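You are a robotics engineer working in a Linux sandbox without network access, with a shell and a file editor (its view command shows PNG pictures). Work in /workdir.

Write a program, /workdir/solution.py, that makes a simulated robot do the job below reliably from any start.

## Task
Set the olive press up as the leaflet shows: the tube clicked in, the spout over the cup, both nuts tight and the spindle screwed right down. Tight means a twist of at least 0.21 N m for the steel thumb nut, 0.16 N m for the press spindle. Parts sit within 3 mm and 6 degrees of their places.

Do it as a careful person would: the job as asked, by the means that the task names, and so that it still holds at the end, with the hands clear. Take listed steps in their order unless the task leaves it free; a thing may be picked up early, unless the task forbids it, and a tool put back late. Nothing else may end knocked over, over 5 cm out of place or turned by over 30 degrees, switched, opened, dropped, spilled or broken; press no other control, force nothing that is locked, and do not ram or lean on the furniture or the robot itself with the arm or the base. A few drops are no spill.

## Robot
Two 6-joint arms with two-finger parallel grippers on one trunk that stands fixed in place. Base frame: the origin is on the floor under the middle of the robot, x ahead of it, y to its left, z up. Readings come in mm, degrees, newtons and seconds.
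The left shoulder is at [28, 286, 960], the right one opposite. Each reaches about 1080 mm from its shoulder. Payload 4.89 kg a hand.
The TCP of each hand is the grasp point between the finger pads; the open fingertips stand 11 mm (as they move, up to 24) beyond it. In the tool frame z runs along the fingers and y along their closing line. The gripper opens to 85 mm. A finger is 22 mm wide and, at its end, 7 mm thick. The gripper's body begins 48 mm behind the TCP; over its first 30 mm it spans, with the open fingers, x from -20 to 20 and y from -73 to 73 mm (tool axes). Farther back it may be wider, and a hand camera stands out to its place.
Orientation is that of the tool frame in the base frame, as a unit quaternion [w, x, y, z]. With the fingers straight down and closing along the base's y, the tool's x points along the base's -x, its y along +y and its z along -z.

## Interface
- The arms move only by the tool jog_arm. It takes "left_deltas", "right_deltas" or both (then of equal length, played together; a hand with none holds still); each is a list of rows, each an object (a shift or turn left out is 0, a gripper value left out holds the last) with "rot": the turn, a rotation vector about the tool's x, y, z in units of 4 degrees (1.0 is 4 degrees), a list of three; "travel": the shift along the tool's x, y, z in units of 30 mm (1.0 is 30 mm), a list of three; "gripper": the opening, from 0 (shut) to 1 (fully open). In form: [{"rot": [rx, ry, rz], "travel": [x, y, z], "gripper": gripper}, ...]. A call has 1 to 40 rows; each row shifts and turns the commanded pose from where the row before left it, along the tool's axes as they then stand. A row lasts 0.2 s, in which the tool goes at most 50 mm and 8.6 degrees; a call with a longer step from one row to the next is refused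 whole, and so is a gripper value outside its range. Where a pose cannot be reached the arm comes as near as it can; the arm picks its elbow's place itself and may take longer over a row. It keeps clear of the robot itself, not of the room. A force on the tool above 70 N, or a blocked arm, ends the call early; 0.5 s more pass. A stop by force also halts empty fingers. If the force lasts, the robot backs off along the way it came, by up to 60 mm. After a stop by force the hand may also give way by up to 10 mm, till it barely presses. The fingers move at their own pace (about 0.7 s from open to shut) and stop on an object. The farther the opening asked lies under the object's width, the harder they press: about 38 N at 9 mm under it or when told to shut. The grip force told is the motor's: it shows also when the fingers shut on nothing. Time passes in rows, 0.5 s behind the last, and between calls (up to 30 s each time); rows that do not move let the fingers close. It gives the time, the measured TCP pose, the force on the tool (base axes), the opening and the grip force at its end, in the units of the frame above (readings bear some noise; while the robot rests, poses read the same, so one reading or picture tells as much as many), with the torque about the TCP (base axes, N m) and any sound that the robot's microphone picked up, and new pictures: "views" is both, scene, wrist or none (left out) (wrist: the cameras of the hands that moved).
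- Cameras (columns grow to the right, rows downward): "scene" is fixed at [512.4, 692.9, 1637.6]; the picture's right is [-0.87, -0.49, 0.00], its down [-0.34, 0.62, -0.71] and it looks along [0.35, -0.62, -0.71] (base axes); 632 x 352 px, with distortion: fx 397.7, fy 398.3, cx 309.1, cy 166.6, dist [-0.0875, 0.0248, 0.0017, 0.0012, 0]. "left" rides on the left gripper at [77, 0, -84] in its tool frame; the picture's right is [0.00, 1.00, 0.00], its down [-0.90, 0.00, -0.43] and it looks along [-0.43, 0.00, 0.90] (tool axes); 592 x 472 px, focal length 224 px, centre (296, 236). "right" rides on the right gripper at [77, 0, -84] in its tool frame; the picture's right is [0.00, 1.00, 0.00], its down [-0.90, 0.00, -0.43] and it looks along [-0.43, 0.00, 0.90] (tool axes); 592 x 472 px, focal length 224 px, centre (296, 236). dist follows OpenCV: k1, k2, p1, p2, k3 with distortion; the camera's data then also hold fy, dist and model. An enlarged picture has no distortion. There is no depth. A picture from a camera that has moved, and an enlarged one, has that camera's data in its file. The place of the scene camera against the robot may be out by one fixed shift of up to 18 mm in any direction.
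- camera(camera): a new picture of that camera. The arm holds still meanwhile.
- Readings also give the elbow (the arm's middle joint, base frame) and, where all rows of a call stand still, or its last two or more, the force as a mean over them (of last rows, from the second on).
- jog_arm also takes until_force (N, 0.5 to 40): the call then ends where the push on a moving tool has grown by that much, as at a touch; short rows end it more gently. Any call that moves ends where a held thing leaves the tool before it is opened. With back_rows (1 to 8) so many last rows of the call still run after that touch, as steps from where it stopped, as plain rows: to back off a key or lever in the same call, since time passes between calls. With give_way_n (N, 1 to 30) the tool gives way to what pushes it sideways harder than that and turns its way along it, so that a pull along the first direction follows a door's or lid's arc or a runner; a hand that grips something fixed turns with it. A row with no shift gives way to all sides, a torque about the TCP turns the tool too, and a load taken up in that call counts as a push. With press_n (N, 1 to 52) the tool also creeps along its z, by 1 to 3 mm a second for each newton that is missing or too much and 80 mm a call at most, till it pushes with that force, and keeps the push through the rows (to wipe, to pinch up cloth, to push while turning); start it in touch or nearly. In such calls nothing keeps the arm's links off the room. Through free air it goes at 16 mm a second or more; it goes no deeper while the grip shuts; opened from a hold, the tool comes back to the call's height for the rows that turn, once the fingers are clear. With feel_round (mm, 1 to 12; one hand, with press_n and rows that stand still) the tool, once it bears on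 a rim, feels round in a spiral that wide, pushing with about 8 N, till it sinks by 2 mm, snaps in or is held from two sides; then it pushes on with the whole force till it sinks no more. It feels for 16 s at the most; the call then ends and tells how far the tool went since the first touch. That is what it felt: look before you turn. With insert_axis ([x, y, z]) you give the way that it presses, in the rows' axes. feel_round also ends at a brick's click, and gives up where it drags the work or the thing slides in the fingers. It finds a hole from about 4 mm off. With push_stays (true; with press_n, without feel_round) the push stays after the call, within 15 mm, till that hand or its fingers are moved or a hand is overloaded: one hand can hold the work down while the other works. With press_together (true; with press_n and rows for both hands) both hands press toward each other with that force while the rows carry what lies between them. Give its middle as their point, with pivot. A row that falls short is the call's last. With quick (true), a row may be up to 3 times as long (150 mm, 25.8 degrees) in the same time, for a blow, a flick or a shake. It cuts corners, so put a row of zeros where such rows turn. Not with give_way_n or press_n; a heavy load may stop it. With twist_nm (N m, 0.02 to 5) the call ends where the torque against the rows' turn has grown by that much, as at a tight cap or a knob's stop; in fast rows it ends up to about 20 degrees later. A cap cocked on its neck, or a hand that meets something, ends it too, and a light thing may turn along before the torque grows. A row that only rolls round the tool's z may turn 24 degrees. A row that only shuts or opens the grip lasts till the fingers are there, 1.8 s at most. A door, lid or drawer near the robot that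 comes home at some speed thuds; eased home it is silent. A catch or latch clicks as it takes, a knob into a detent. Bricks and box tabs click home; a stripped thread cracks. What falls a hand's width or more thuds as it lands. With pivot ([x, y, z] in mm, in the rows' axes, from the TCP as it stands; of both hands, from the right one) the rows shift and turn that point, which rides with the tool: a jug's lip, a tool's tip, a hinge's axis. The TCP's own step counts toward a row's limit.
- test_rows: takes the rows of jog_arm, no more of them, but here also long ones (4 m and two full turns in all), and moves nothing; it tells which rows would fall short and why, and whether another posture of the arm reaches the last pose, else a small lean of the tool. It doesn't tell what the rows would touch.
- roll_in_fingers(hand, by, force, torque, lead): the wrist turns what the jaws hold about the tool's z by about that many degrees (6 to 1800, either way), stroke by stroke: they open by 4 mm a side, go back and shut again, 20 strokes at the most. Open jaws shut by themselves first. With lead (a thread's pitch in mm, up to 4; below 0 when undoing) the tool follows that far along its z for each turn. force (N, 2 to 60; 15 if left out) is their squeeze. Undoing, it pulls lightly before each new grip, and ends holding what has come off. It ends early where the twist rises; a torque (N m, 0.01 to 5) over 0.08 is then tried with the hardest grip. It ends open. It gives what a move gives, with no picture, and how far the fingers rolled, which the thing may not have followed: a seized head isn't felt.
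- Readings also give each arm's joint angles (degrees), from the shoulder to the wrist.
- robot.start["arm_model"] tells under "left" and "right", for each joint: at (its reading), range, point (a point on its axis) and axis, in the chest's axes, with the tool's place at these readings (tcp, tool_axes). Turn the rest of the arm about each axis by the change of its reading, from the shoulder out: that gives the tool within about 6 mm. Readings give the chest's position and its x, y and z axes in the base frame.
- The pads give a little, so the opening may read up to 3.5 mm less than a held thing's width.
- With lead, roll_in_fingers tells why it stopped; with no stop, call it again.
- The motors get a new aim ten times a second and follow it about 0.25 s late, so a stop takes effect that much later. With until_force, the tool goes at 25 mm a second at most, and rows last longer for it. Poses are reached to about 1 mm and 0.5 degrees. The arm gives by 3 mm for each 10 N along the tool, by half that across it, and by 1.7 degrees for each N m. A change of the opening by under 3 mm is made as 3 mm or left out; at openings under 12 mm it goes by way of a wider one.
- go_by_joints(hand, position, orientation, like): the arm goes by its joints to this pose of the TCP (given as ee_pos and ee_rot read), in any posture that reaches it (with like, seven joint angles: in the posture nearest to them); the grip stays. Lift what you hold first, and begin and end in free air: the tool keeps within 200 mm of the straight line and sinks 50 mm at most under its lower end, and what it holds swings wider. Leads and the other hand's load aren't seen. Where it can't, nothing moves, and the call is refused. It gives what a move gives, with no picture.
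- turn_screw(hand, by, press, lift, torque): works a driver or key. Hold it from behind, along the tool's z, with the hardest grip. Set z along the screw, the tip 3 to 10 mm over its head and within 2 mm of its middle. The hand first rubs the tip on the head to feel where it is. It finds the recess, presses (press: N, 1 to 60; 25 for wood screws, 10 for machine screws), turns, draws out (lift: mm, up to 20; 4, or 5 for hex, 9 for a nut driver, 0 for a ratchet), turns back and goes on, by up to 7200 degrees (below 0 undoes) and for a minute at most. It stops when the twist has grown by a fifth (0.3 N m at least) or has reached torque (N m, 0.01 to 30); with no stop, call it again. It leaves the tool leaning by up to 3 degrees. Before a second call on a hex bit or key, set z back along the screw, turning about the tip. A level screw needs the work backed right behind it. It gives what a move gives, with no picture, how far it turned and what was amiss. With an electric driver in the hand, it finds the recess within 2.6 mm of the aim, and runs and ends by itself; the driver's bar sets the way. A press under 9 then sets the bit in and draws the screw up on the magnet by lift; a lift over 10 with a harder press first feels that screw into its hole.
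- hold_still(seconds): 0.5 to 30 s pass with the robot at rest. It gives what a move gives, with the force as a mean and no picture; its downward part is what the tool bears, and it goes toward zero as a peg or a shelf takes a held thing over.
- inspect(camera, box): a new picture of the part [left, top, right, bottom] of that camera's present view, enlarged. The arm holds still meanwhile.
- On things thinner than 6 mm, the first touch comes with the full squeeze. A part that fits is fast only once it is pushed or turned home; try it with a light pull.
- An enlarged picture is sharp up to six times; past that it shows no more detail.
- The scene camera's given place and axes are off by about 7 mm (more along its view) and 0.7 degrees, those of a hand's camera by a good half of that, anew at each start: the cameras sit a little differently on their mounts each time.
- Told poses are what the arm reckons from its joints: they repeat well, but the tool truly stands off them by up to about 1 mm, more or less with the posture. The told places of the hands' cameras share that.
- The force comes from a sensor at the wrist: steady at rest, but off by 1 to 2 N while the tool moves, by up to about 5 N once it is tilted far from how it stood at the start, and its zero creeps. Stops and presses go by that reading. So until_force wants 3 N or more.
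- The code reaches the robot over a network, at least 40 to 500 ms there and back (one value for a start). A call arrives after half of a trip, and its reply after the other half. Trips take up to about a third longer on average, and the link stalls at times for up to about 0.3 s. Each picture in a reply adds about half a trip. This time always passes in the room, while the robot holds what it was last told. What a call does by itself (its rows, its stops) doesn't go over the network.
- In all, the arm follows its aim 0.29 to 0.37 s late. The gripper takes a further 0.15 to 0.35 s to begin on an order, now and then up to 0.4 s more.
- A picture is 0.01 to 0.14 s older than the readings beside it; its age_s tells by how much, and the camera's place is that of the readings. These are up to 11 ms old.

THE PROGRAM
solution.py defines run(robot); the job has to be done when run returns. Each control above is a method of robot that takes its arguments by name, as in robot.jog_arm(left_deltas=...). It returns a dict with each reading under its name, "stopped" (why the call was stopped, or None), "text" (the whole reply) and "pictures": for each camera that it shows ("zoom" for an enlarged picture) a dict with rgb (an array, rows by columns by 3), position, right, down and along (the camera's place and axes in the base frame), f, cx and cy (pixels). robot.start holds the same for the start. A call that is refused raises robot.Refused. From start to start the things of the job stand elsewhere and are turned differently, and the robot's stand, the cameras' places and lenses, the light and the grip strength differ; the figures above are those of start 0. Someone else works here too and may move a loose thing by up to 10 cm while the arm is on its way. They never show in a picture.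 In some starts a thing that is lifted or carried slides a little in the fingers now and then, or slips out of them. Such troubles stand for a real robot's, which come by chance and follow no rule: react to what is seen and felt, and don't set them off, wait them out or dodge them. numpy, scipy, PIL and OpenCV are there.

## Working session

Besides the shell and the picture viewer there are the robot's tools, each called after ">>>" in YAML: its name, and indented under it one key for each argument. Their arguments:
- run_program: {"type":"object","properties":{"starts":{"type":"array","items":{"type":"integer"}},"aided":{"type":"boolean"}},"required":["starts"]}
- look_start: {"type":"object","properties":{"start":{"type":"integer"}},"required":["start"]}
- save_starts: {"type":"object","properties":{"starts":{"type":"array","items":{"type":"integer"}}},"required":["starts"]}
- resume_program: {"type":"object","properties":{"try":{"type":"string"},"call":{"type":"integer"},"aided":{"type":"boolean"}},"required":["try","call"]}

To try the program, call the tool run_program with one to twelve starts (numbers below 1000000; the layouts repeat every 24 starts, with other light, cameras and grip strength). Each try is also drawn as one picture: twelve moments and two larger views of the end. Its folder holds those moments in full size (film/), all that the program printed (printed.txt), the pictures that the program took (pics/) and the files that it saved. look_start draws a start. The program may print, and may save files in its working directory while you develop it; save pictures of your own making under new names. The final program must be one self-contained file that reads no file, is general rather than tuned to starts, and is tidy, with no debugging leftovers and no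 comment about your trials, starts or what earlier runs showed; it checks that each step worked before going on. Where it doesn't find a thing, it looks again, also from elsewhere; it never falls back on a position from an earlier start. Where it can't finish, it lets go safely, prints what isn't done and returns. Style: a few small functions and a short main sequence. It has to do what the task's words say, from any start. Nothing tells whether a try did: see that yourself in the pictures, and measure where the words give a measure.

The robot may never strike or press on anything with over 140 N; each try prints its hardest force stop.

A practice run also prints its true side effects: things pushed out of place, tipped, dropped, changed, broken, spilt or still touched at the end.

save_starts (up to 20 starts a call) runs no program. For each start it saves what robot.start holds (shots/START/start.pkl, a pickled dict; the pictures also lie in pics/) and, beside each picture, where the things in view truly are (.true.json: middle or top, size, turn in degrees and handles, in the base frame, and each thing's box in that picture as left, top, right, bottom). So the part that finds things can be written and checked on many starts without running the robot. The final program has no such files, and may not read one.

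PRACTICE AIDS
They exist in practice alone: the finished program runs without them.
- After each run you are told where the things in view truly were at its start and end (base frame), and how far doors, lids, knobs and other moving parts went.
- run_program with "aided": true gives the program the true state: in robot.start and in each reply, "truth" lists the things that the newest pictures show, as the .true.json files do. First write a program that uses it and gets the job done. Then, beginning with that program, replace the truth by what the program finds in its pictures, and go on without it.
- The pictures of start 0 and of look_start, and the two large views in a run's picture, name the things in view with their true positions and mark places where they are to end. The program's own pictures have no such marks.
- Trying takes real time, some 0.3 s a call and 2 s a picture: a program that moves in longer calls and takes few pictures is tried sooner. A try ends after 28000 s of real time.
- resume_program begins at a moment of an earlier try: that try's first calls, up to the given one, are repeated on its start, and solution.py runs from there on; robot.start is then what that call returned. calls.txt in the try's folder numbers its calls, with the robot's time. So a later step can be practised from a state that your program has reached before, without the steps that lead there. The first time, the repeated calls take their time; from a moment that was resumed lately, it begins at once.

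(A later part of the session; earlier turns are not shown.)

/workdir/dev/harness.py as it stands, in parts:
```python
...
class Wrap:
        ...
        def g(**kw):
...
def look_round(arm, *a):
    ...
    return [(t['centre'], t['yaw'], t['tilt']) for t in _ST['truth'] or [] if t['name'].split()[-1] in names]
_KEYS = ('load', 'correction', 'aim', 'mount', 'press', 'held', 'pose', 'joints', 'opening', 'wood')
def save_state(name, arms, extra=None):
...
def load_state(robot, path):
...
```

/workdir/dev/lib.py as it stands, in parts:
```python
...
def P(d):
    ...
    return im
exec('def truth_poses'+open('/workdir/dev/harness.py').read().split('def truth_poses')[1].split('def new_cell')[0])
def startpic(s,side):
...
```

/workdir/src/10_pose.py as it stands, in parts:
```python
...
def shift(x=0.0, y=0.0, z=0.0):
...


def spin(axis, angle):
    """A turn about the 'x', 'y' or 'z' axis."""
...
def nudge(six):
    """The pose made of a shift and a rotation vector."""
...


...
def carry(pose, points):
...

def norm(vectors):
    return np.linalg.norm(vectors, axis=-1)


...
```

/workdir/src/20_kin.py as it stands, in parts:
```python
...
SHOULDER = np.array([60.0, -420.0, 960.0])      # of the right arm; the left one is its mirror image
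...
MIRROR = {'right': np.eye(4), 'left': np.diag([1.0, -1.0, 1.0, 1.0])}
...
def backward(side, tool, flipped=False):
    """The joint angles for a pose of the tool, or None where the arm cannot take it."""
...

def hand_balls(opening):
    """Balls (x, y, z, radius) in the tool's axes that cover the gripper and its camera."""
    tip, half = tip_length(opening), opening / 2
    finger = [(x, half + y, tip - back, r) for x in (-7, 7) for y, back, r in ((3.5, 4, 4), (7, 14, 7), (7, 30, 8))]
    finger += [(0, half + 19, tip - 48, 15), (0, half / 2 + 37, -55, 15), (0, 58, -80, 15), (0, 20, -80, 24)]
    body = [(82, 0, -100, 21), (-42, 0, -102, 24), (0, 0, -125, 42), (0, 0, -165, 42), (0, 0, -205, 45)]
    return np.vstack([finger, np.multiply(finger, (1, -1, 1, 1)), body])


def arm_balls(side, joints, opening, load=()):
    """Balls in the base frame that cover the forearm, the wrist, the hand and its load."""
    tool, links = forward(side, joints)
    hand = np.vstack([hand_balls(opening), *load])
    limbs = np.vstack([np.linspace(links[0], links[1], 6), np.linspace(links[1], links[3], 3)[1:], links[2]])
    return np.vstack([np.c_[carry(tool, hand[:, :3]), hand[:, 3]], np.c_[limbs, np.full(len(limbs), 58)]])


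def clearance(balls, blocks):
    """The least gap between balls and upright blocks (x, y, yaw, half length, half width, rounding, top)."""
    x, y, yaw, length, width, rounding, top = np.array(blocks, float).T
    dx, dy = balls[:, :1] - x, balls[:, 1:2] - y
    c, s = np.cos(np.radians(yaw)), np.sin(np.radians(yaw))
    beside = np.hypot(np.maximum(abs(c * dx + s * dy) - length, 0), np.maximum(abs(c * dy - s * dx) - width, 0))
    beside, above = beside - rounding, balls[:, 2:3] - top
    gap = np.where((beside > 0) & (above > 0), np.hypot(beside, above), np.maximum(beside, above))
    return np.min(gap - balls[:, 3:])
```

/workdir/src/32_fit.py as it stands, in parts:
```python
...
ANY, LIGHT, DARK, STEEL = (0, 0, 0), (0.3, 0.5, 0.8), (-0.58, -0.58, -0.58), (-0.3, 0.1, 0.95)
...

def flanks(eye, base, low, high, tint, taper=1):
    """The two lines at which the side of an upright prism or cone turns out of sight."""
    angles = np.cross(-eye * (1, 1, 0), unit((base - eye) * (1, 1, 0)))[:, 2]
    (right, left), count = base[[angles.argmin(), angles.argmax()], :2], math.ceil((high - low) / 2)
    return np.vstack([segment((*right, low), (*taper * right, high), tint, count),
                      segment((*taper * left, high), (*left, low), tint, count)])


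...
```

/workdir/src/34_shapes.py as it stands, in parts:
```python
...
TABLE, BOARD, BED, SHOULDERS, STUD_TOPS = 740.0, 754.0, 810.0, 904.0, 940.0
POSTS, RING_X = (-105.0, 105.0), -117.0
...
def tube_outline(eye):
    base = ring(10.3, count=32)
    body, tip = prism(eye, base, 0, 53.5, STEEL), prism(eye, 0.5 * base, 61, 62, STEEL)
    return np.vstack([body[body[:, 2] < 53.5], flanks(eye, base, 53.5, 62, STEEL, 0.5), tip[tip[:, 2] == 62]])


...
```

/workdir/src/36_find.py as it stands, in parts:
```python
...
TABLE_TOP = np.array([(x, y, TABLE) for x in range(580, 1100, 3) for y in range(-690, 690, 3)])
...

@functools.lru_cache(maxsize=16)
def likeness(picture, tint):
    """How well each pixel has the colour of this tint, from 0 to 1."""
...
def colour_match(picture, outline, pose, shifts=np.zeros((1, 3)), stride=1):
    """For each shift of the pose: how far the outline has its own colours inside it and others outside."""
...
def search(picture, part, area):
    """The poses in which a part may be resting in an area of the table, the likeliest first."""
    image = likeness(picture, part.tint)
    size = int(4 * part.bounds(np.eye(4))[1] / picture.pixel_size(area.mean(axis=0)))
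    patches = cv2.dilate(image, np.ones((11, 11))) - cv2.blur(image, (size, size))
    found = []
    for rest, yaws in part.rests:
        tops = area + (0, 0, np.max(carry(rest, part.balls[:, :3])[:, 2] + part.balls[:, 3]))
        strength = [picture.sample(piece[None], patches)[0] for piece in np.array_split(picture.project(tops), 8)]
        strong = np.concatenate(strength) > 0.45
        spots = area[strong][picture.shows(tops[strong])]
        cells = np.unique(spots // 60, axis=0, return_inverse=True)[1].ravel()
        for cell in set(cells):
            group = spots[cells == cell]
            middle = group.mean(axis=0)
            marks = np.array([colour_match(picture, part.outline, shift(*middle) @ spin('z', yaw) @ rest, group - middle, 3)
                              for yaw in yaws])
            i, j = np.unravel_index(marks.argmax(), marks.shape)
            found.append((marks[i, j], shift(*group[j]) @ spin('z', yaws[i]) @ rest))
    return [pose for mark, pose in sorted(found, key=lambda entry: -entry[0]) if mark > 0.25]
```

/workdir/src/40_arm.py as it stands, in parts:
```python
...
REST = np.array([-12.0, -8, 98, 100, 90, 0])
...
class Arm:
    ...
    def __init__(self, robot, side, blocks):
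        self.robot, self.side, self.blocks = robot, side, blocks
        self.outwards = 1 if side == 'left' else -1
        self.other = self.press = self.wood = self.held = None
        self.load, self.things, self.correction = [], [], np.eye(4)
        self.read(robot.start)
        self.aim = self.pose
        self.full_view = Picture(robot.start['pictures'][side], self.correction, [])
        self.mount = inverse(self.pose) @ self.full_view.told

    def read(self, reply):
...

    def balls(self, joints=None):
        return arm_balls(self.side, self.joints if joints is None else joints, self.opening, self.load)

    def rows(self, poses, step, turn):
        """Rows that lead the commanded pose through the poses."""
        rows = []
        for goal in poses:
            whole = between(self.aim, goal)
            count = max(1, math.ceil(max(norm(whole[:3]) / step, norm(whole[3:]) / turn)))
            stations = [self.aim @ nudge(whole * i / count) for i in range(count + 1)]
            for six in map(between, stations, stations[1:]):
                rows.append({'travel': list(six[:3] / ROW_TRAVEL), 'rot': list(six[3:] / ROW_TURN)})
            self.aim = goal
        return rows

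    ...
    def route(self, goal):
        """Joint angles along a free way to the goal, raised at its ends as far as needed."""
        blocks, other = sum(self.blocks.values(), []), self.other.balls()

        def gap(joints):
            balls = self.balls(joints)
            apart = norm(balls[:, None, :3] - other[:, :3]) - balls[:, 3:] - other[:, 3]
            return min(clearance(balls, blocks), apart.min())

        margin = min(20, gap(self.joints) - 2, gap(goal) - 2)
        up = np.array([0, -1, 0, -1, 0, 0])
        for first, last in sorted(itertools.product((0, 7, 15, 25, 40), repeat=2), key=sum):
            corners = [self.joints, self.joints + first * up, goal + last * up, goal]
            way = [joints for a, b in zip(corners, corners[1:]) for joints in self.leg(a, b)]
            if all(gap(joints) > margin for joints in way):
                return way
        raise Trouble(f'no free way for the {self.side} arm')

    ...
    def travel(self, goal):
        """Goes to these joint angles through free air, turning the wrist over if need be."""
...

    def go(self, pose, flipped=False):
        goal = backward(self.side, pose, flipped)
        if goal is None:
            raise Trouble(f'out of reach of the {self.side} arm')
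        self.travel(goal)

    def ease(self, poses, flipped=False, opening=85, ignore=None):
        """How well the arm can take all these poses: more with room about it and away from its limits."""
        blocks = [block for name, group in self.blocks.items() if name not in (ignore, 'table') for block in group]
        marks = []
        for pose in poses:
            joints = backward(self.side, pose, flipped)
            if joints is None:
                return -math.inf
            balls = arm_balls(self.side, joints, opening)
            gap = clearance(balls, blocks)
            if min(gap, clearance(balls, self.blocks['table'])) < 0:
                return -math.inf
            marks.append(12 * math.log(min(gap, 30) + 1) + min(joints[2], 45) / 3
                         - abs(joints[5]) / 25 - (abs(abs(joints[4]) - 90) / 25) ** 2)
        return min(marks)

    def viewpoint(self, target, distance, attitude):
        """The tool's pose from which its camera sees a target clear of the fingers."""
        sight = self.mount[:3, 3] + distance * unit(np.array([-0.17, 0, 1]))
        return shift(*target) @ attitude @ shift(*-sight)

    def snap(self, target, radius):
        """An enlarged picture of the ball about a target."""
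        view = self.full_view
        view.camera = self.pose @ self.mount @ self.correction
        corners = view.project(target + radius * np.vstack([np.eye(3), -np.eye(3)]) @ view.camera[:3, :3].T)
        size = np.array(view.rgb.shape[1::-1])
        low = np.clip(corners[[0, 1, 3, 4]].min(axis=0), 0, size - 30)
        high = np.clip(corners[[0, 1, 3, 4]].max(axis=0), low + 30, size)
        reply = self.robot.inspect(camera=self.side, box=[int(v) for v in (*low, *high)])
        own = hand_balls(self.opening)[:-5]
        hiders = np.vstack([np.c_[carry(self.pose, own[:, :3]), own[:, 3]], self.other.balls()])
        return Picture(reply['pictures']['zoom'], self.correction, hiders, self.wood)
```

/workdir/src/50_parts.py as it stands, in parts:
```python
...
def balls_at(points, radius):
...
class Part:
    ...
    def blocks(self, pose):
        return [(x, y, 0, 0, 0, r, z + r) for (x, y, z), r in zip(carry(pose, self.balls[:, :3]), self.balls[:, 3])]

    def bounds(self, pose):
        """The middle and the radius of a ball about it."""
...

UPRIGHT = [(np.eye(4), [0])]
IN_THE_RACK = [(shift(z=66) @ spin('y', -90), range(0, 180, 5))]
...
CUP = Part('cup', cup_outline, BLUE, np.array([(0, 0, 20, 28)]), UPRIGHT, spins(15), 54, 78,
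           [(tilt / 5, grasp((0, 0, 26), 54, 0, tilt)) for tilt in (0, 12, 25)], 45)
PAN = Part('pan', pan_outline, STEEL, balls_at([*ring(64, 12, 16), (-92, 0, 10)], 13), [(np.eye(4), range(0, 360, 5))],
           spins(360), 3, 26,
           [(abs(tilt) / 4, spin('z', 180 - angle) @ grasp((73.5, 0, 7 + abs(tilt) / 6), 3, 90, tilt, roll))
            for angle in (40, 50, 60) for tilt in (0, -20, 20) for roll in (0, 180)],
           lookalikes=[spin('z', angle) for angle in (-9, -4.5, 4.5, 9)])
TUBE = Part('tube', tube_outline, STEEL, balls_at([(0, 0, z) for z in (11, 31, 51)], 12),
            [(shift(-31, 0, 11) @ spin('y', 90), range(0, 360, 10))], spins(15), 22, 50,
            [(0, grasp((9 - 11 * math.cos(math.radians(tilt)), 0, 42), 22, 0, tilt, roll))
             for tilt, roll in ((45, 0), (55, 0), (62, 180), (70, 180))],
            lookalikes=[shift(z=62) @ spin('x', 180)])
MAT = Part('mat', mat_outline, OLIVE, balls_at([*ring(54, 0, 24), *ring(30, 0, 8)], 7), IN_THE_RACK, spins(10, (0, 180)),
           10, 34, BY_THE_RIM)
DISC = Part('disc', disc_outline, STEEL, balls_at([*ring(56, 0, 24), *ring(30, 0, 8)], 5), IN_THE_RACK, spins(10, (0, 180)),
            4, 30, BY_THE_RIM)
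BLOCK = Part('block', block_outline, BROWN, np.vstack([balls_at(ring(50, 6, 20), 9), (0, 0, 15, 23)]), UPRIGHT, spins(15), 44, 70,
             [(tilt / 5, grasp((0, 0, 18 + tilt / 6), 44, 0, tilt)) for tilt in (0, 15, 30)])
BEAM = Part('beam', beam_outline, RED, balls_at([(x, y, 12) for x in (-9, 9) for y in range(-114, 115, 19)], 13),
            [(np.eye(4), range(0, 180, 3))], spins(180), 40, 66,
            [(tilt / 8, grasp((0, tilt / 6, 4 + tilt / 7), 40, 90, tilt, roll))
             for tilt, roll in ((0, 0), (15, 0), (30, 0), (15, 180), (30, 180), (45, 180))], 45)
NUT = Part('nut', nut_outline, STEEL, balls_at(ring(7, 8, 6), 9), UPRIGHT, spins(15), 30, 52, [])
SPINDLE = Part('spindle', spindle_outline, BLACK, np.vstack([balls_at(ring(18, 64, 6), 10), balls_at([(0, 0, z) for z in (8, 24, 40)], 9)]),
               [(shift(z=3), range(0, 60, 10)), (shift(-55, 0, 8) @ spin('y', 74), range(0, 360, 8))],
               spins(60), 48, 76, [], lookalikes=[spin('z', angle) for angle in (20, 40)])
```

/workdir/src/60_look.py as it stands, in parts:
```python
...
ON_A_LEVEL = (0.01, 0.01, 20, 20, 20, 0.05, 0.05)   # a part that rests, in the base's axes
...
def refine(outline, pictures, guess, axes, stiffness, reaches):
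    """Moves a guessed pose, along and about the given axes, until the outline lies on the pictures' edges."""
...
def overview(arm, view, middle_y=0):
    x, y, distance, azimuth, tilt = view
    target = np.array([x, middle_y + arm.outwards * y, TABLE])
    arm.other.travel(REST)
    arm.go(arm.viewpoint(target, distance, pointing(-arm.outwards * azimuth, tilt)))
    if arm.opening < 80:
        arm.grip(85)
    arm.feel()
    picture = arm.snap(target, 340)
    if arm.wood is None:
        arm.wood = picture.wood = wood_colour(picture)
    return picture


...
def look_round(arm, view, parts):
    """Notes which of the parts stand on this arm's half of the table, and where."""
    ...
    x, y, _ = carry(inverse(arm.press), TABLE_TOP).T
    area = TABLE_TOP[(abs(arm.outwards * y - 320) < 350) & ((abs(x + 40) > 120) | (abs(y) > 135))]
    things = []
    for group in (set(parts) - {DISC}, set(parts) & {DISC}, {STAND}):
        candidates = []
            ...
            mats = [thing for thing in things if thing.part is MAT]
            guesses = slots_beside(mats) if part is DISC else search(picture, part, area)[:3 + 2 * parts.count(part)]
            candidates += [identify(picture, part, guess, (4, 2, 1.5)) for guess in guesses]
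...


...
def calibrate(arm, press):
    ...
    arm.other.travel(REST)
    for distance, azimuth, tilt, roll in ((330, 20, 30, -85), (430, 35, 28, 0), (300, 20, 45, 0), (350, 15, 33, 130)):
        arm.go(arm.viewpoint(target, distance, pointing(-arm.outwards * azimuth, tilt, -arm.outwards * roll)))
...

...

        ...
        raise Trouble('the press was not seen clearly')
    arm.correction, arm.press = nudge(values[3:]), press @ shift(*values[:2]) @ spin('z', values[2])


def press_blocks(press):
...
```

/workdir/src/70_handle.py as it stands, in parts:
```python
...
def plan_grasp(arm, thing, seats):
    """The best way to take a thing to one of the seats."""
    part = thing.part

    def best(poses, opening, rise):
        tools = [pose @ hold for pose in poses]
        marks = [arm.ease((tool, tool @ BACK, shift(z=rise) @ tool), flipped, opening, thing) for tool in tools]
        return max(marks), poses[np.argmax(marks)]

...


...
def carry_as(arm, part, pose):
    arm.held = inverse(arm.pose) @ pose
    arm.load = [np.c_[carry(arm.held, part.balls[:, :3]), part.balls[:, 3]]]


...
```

View /tmp/o.jpg

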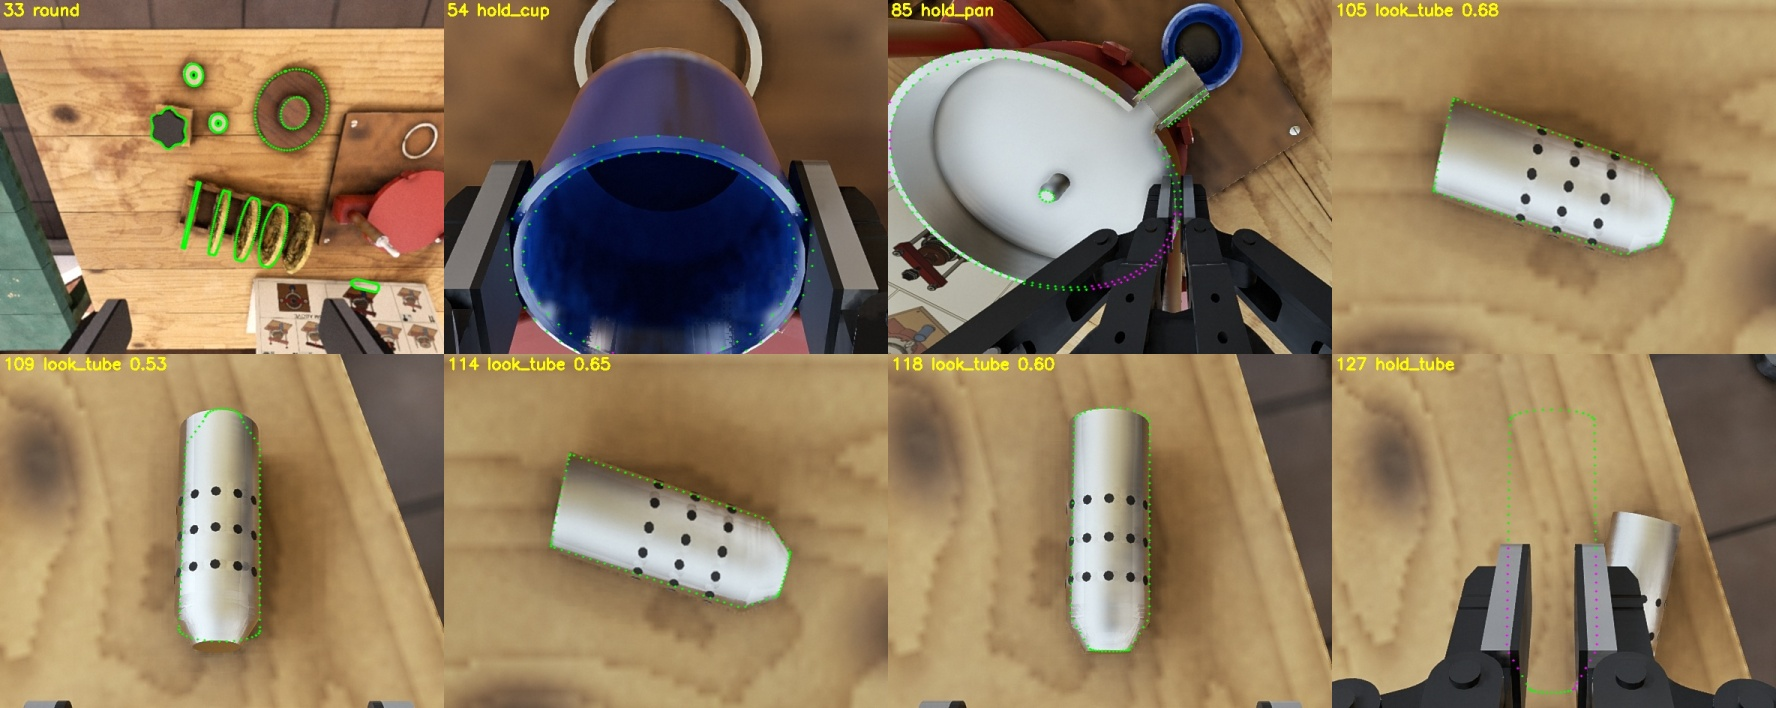

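```bash
cd /workdir && python3 - <<'E'
s=open('src/20_kin.py').read()
s=s.replace("def hand_balls(opening):","@functools.lru_cache\ndef hand_balls(opening):")
s=s.replace("    x, y, yaw, length, width, rounding, top = np.array(blocks, float).T\n","    x, y, yaw, length, width, rounding, top = blocks.T\n")
open('src/20_kin.py','w').write(s)

s=open('src/40_arm.py').read()
s=s.replace("blocks, other = sum(self.blocks.values(), []), self.other.balls()","blocks, other = self.obstacles(), self.other.balls()")
s=s.replace("    def rows(self, poses","""    def obstacles(self, *ignored):
        return np.array([block for name, group in self.blocks.items() if name not in ignored for block in group], float)

    def rows(self, poses""")
a=s.index("    def ease("); b=s.index("    def viewpoint")
s=s[:a]+'''    def ease(self, poses, flipped, opening, blocks):
        """How well the arm can take all these poses: more with room about it and away from its limits."""
        postures = [backward(self.side, pose, flipped) for pose in poses]
        if any(joints is None for joints in postures):
            return -math.inf
        marks = []
        for joints in postures:
            balls = arm_balls(self.side, joints, opening)
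            gap = clearance(balls, blocks)
            if min(gap, np.min(balls[:, 2] - balls[:, 3]) - TABLE) < 0:
                return -math.inf
            marks.append(12 * math.log(min(gap, 30) + 1) + min(joints[2], 45) / 3
                         - abs(joints[5]) / 25 - (abs(abs(joints[4]) - 90) / 25) ** 2)
        return min(marks)

'''+s[b:]
s=s.replace("self.load, self.things, self.correction = [], [], np.eye(4)","self.load, self.things, self.correction, self.rest = [], [], np.eye(4), REST")
s=s.replace("    def go(self, pose","""    def stand_by(self):
        self.travel(self.rest)

    def go(self, pose""")
open('src/40_arm.py','w').write(s)

s=open('src/70_handle.py').read()
s=s.replace("    part = thing.part\n\n    def best","    part, blocks = thing.part, arm.obstacles(thing, 'table')\n\n    def best").replace("flipped, opening, thing) for","flipped, opening, blocks) for")
open('src/70_handle.py','w').write(s)

s=open('src/36_find.py').read()
s=s.replace("""    return [pose for mark, pose in sorted(found, key=lambda entry: -entry[0]) if mark > 0.25]
""","""    return found
""")
s=s.replace("""            found.append((marks[i, j], shift(*group[j]) @ spin('z', yaws[i]) @ rest))
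    return found
""","""            found.append((marks[i, j], group[j], shift(*group[j]) @ spin('z', yaws[i]) @ rest))
    found.sort(key=lambda entry: -entry[0])
    return [pose for n, (mark, spot, pose) in enumerate(found)
            if mark > 0.25 and all(norm(spot - better[1]) > 20 for better in found[:n])]
""")
open('src/36_find.py','w').write(s)

s=open('src/60_look.py').read()
s=s.replace("arm.other.travel(REST)","arm.other.stand_by()")
s=s.replace("""    area = TABLE_TOP[(abs(arm.outwards * y - 320) < 350) & ((abs(x + 40) > 120) | (abs(y) > 135))]
""","""    beside_press = (x < -160) | (abs(y) > 135)
    in_reach = norm((TABLE_TOP - carry(MIRROR[arm.side], SHOULDER))[:, :2]) < 1040
    area = TABLE_TOP[(abs(arm.outwards * y - 320) < 350) & beside_press & in_reach]
    picture.hiders = np.vstack([picture.hiders, carry_balls(arm.press, PRESS_BALLS)])
""")
s=s.replace("""    for distance, azimuth, tilt, roll in ((330, 20, 30, -85), (430, 35, 28, 0), (300, 20, 45, 0), (350, 15, 33, 130)):""",
"""    for distance, azimuth, tilt, roll in ((330, 20, 30, -85), (300, 20, 45, 0), (350, 15, 33, 130), (560, 60, 42, 0)):""")
s=s.replace("""    arm.correction, arm.press = nudge(values[3:]), press @ shift(*values[:2]) @ spin('z', values[2])
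""","""    arm.correction, arm.press = nudge(values[3:]), press @ shift(*values[:2]) @ spin('z', values[2])
    arm.rest = arm.joints
""")
s=s.replace("[:3 + 2 * parts.count(part)]","[:2 + 2 * parts.count(part)]")
open('src/60_look.py','w').write(s)

s=open('src/10_pose.py').read()
s=s.replace("def norm(","""def carry_balls(pose, balls):
    return np.c_[carry(pose, balls[:, :3]), balls[:, 3]]


def norm(""")
open('src/10_pose.py','w').write(s)
for f,a,b in (('20_kin','np.c_[carry(tool, hand[:, :3]), hand[:, 3]]','carry_balls(tool, hand)'),
   ('40_arm','''        own = hand_balls(self.opening)[:-5]
        hiders = np.vstack([np.c_[carry(self.pose, own[:, :3]), own[:, 3]], self.other.balls()])''','''        hiders = np.vstack([carry_balls(self.pose, hand_balls(self.opening)[:-5]), self.other.balls(loaded=False)])'''),
   ('40_arm','''    def balls(self, joints=None):
        return arm_balls(self.side, self.joints if joints is None else joints, self.opening, self.load)''','''    def balls(self, joints=None, loaded=True):
        return arm_balls(self.side, self.joints if joints is None else joints, self.opening, self.load if loaded else [])'''),
   ('70_handle','[np.c_[carry(arm.held, part.balls[:, :3]), part.balls[:, 3]]]','[carry_balls(arm.held, part.balls)]'),
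   ('50_parts',"""[(x, y, 0, 0, 0, r, z + r) for (x, y, z), r in zip(carry(pose, self.balls[:, :3]), self.balls[:, 3])]""","[(x, y, 0, 0, 0, r, z + r) for x, y, z, r in carry_balls(pose, self.balls)]"),
   ('50_parts',"UPRIGHT = [","PRESS_BALLS = np.vstack([balls_at([(0, y, z) for y in POSTS for z in range(810, 950, 15)], 14), (0, 0, 790, 90)])\nUPRIGHT = ["),
   ('32_fit',"def flanks(eye, base, low, high, tint, taper=1):","def flanks(eye, base, low, high, tint, taper=1, spacing=3):"),
   ('32_fit',"math.ceil((high - low) / 2)","math.ceil((high - low) / spacing)"),
   ('34_shapes',"flanks(eye, base, 53.5, 62, STEEL, 0.5), tip","flanks(eye, base, 0, 7, STEEL, 1, 0.8), flanks(eye, base, 53.5, 62, STEEL, 0.5, 0.8),\n                      tip"),
   ):
    s=open(f'src/{f}.py').read(); assert a in s,(f,a); open(f'src/{f}.py','w').write(s.replace(a,b))
s=open('dev/harness.py').read()
s=s.replace("'opening', 'wood')","'opening', 'wood', 'rest')")
open('dev/harness.py','w').write(s)
E
cat >> dev/lib.py <<'E'
def log(*a): print(*(f'{x:.2f}' if isinstance(x,float) else x for x in a))
_ST={}
exec('def load_state'+open('/workdir/dev/harness.py').read().split('def load_state')[1].split('def truth_poses')[0])
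def state(p): return load_state(type('R',(),{})(),p)
def shot(pat):
    ps,T,data=pickle.load(open(glob.glob(pat)[0],'rb')); return [P(p) for p in ps],T,data
E
cat > /tmp/v.py <<'E'
exec(open('/workdir/dev/lib.py').read())
import time,cProfile,pstats
L,R,_=state('runs/013_start0/state_cal.pkl')
for n in (96,105,109,114,118):
    (p,),T,g=shot(f'runs/013_start0/f{n:04d}_look_tube.pkl')
    for o in (np.eye(4),TUBE.lookalikes[0]):
        pose,sh=refine(tube_outline,[p],g@o,shift(*TUBE.bounds(g)[0]),ON_A_LEVEL,(6,4,2,1,1)); print(n,round(sh,2),colour_match(p,tube_outline,pose),end=' | ')
    print()
(p,),T,g=shot('runs/013_start0/f0033_round.pkl')
overview=lambda *a:p
parts = [CUP, PAN, TUBE, MAT, MAT, DISC, MAT, MAT, BLOCK, BEAM, NUT, NUT, SPINDLE]
t=time.time(); look_round(R,0,parts); print(time.time()-t)
th=[t for t in L.things if t.part is CUP][0]
pr=cProfile.Profile(); pr.enable(); t=time.time(); plan_grasp(L,th,[L.press@shift(RING_X,0,BOARD)@u for u in CUP.turns]); print(time.time()-t); pr.disable()
pstats.Stats(pr).sort_stats('cumtime').print_stats(8)
E
python3 /tmp/v.py | grep -v '^$' | cut -c1-260
```

```text
96 0.95 [0.74] | 96 0.56 [0.74] | 
105 0.8 [0.77] | 105 0.51 [0.78] | 
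109 0.72 [0.67] | 109 0.67 [0.74] | 
114 0.77 [0.75] | 114 0.43 [0.78] | 
118 0.82 [0.7] | 118 0.56 [0.75] | 
round right spindle [ 728. -476.] 0.73; mat [ 884. -402.] 0.63; nut [ 656. -440.] 0.57; nut [ 724. -401.] 0.57; mat [ 897. -353.] 0.42; mat [ 911. -302.] 0.37; block [ 709. -280.] 0.34; tube [1064. -291.] 0.31; disc [ 869. -452.] 0.45;
11.874279022216797
0.21655774116516113
         153617 function calls in 0.216 seconds
   Ordered by: cumulative time
   List reduced from 92 to 8 due to restriction <8>
   ncalls  tottime  percall  cumtime  percall filename:lineno(function)
        1    0.000    0.000    0.216    0.216 <string>:862(plan_grasp)
        9    0.001    0.000    0.216    0.024 <string>:866(best)
      216    0.004    0.000    0.213    0.001 <string>:587(ease)
      289    0.071    0.000    0.075    0.000 <string>:149(clearance)
      289    0.004    0.000    0.068    0.000 <string>:141(arm_balls)
      648    0.018    0.000    0.064    0.000 <string>:102(backward)
     6489    0.015    0.000    0.031    0.000 <string>:29(spin)
      289    0.007    0.000    0.028    0.000 <string>:91(forward)
```

```bash
cd /workdir && ls && wc -l src/*.py dev/*.py && cat mk.sh
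```

```text
__pycache__
dev
log.txt
mk.sh
pics
runs
shots
solution.py
src
start0
tab.py
tab.txt
   20 src/00_head.py
   61 src/10_pose.py
   78 src/20_kin.py
   37 src/30_pic.py
  109 src/32_fit.py
   76 src/34_shapes.py
   73 src/36_find.py
  165 src/40_arm.py
   73 src/50_parts.py
  155 src/60_look.py
  108 src/70_handle.py
   98 dev/base.py
   36 dev/c1.py
   13 dev/c2.py
   40 dev/e1.py
   17 dev/f1.py
   30 dev/f2.py
   14 dev/f3.py
   43 dev/f4.py
   17 dev/g1.py
   84 dev/harness.py
   25 dev/lib.py
   38 dev/mock.py
   13 dev/mont.py
   26 dev/s1.py
   34 dev/s2.py
   18 dev/t1.py
   18 dev/t2.py
   30 dev/t3.py
   17 dev/t4.py
   25 dev/t5.py
 1591 total
#!/bin/bash
cd /workdir; cat src/*.py "$@" > solution.py; python3 -m py_compile solution.py
```

```bash
cd /workdir && cat src/00_head.py src/10_pose.py src/20_kin.py src/30_pic.py
```

```text
"""Sets up the olive press in the order of its leaflet.

Lengths are in mm, angles in degrees, and poses are 4x4 matrices in the robot's base frame.
"""
import dataclasses
import functools
import itertools
import math

import cv2
import numpy as np
from scipy.ndimage import gaussian_filter1d
from scipy.optimize import least_squares
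from scipy.spatial.transform import Rotation


class Trouble(Exception):
    """A step did not work out."""


# ---------------------------------------------------------------- poses

def shift(x=0.0, y=0.0, z=0.0):
    pose = np.eye(4)
    pose[:3, 3] = x, y, z
    return pose


def spin(axis, angle):
    """A turn about the 'x', 'y' or 'z' axis."""
    i, j = {'x': (1, 2), 'y': (2, 0), 'z': (0, 1)}[axis]
    c, s = math.cos(math.radians(angle)), math.sin(math.radians(angle))
    pose = np.eye(4)
    pose[i, i], pose[i, j], pose[j, i], pose[j, j] = c, -s, s, c
    return pose


def nudge(six):
    """The pose made of a shift and a rotation vector."""
    pose = shift(*six[:3])
    pose[:3, :3] = Rotation.from_rotvec(six[3:], degrees=True).as_matrix()
    return pose


def between(a, b):
    """The shift and rotation vector from pose a to pose b, in a's axes."""
    step = inverse(a) @ b
    return np.r_[step[:3, 3], Rotation.from_matrix(step[:3, :3]).as_rotvec(degrees=True)]


def inverse(pose):
    back = np.eye(4)
    back[:3, :3] = pose[:3, :3].T
    return back @ shift(*-pose[:3, 3])


def carry(pose, points):
    return np.asarray(points, float) @ pose[:3, :3].T + pose[:3, 3]


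def carry_balls(pose, balls):
    return np.c_[carry(pose, balls[:, :3]), balls[:, 3]]


def norm(vectors):
    return np.linalg.norm(vectors, axis=-1)


def unit(vectors):
    return vectors / np.maximum(norm(vectors), 1e-9)[..., None]


def bearing(vector):
    return math.degrees(math.atan2(vector[1], vector[0]))


def pointing(azimuth=0, tilt=0, roll=0):
    """The tool's attitude: fingers down, tilted to point towards an azimuth, rolled about itself."""
    return spin('z', azimuth) @ spin('y', 180 - tilt) @ spin('z', roll)


# ---------------------------------------------------------------- the arms' build

SHOULDER = np.array([60.0, -420.0, 960.0])      # of the right arm; the left one is its mirror image
UPPER_ARM, FOREARM, WRIST_SIDE, WRIST_NECK, HAND = 425.0, 392.0, 134.0, 100.0, 242.0
JOINT_LOW = np.array([-100, -60, 12, -60, -160, -170])
JOINT_HIGH = np.array([100, 105, 155, 265, 160, 170])
MIRROR = {'right': np.eye(4), 'left': np.diag([1.0, -1.0, 1.0, 1.0])}


def forward(side, joints):
    """The tool's pose, and the places of the elbow and the three wrist joints."""
    elbow = shift(*SHOULDER) @ spin('z', joints[0]) @ spin('y', joints[1]) @ shift(z=UPPER_ARM)
    first = elbow @ spin('y', joints[2]) @ shift(z=FOREARM)
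    second = first @ shift(y=WRIST_SIDE) @ spin('y', -joints[3])
    third = second @ shift(x=WRIST_NECK) @ spin('x', 90 - joints[4])
    tool = third @ spin('z', -joints[5]) @ pointing() @ shift(z=HAND)
    links = carry(MIRROR[side], [link[:3, 3] for link in (elbow, first, second, third)])
    return MIRROR[side] @ tool @ MIRROR[side], links


def backward(side, tool, flipped=False):
    """The joint angles for a pose of the tool, or None where the arm cannot take it."""
    tool = MIRROR[side] @ tool @ MIRROR[side]
    wrist = tool[:3, 3] - HAND * tool[:3, 2] - SHOULDER
    if norm(wrist[:2]) < 2 * WRIST_SIDE:
        return None
    pan = bearing(wrist) - math.degrees(math.asin(WRIST_SIDE / norm(wrist[:2])))
    turns = (spin('z', -pan) @ tool @ pointing())[:3, :3]
    sign = -1 if flipped else 1
    pitch = bearing(sign * turns[[2, 0], 2])
    swing = bearing([-turns[1, 2], sign * norm(turns[1, :2])])
    roll = -bearing(sign * turns[1, [1, 0]])
    x, _, z = carry(spin('z', -pan), wrist) - WRIST_NECK * spin('y', pitch)[:3, 0]
    cosine = (x * x + z * z - UPPER_ARM ** 2 - FOREARM ** 2) / (2 * UPPER_ARM * FOREARM)
    if abs(cosine) > 1:
        return None
    bend = math.acos(cosine)
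    lift = bearing([z, x]) - bearing([UPPER_ARM + FOREARM * cosine, FOREARM * math.sin(bend)])
    bend = math.degrees(bend)
    joints = np.array([pan, lift, bend, (lift + bend - pitch + 76) % 360 - 76, swing, roll])
    inside = np.all(joints > JOINT_LOW) and np.all(joints < JOINT_HIGH) and abs(joints[4]) > 20
    return joints if inside else None


def tip_length(opening):
    """How far the fingertips stand beyond the TCP."""
    return 24 - 13.4 * (opening / 85) ** 2.8


@functools.lru_cache
def hand_balls(opening):
    """Balls (x, y, z, radius) in the tool's axes that cover the gripper and its camera."""
    tip, half = tip_length(opening), opening / 2
    finger = [(x, half + y, tip - back, r) for x in (-7, 7) for y, back, r in ((3.5, 4, 4), (7, 14, 7), (7, 30, 8))]
    finger += [(0, half + 19, tip - 48, 15), (0, half / 2 + 37, -55, 15), (0, 58, -80, 15), (0, 20, -80, 24)]
    body = [(82, 0, -100, 21), (-42, 0, -102, 24), (0, 0, -125, 42), (0, 0, -165, 42), (0, 0, -205, 45)]
    return np.vstack([finger, np.multiply(finger, (1, -1, 1, 1)), body])


def arm_balls(side, joints, opening, load=()):
    """Balls in the base frame that cover the forearm, the wrist, the hand and its load."""
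    tool, links = forward(side, joints)
    hand = np.vstack([hand_balls(opening), *load])
    limbs = np.vstack([np.linspace(links[0], links[1], 6), np.linspace(links[1], links[3], 3)[1:], links[2]])
    return np.vstack([carry_balls(tool, hand), np.c_[limbs, np.full(len(limbs), 58)]])


def clearance(balls, blocks):
    """The least gap between balls and upright blocks (x, y, yaw, half length, half width, rounding, top)."""
    x, y, yaw, length, width, rounding, top = blocks.T
    dx, dy = balls[:, :1] - x, balls[:, 1:2] - y
    c, s = np.cos(np.radians(yaw)), np.sin(np.radians(yaw))
    beside = np.hypot(np.maximum(abs(c * dx + s * dy) - length, 0), np.maximum(abs(c * dy - s * dx) - width, 0))
    beside, above = beside - rounding, balls[:, 2:3] - top
    gap = np.where((beside > 0) & (above > 0), np.hypot(beside, above), np.maximum(beside, above))
    return np.min(gap - balls[:, 3:])


# ---------------------------------------------------------------- pictures

class Picture:
    """A picture with its camera, and the balls that may hide things in it."""

    def __init__(self, shot, correction, hiders, wood=None):
        self.rgb = shot['rgb'].astype(np.float32)
        self.told = np.eye(4)
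        self.told[:3] = np.column_stack([shot[key] for key in ('right', 'down', 'along', 'position')])
        self.camera = self.told @ correction
        self.f, self.centre = shot['f'], np.array([shot['cx'], shot['cy']]) - 0.5
        self.hiders, self.wood = hiders, wood

    def project(self, points):
        local = carry(inverse(self.camera), points)
        return self.centre + self.f * local[..., :2] / np.maximum(local[..., 2:], 1)

    def pixel_size(self, points):
        return carry(inverse(self.camera), points)[..., 2] / self.f

    def sample(self, pixels, image=None):
        x, y = np.moveaxis(pixels.astype(np.float32), -1, 0)
        return cv2.remap(self.rgb if image is None else image, x, y, cv2.INTER_LINEAR, borderMode=cv2.BORDER_REPLICATE)

    def shows(self, points):
        """Which of the points lie in the picture and are not hidden."""
        pixels = self.project(points)
        seen = np.all((pixels > 3) & (pixels < np.array(self.rgb.shape[1::-1]) - 4), axis=-1)
        rays = points - self.camera[:3, 3]
        lengths = norm(rays)
        for ball in self.hiders:
            offset = ball[:3] - self.camera[:3, 3]
            along = np.clip(rays @ offset / lengths, 0, lengths)
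            seen &= offset @ offset - along * (2 * (rays @ offset) / lengths - along) > ball[3] ** 2
        return seen
```

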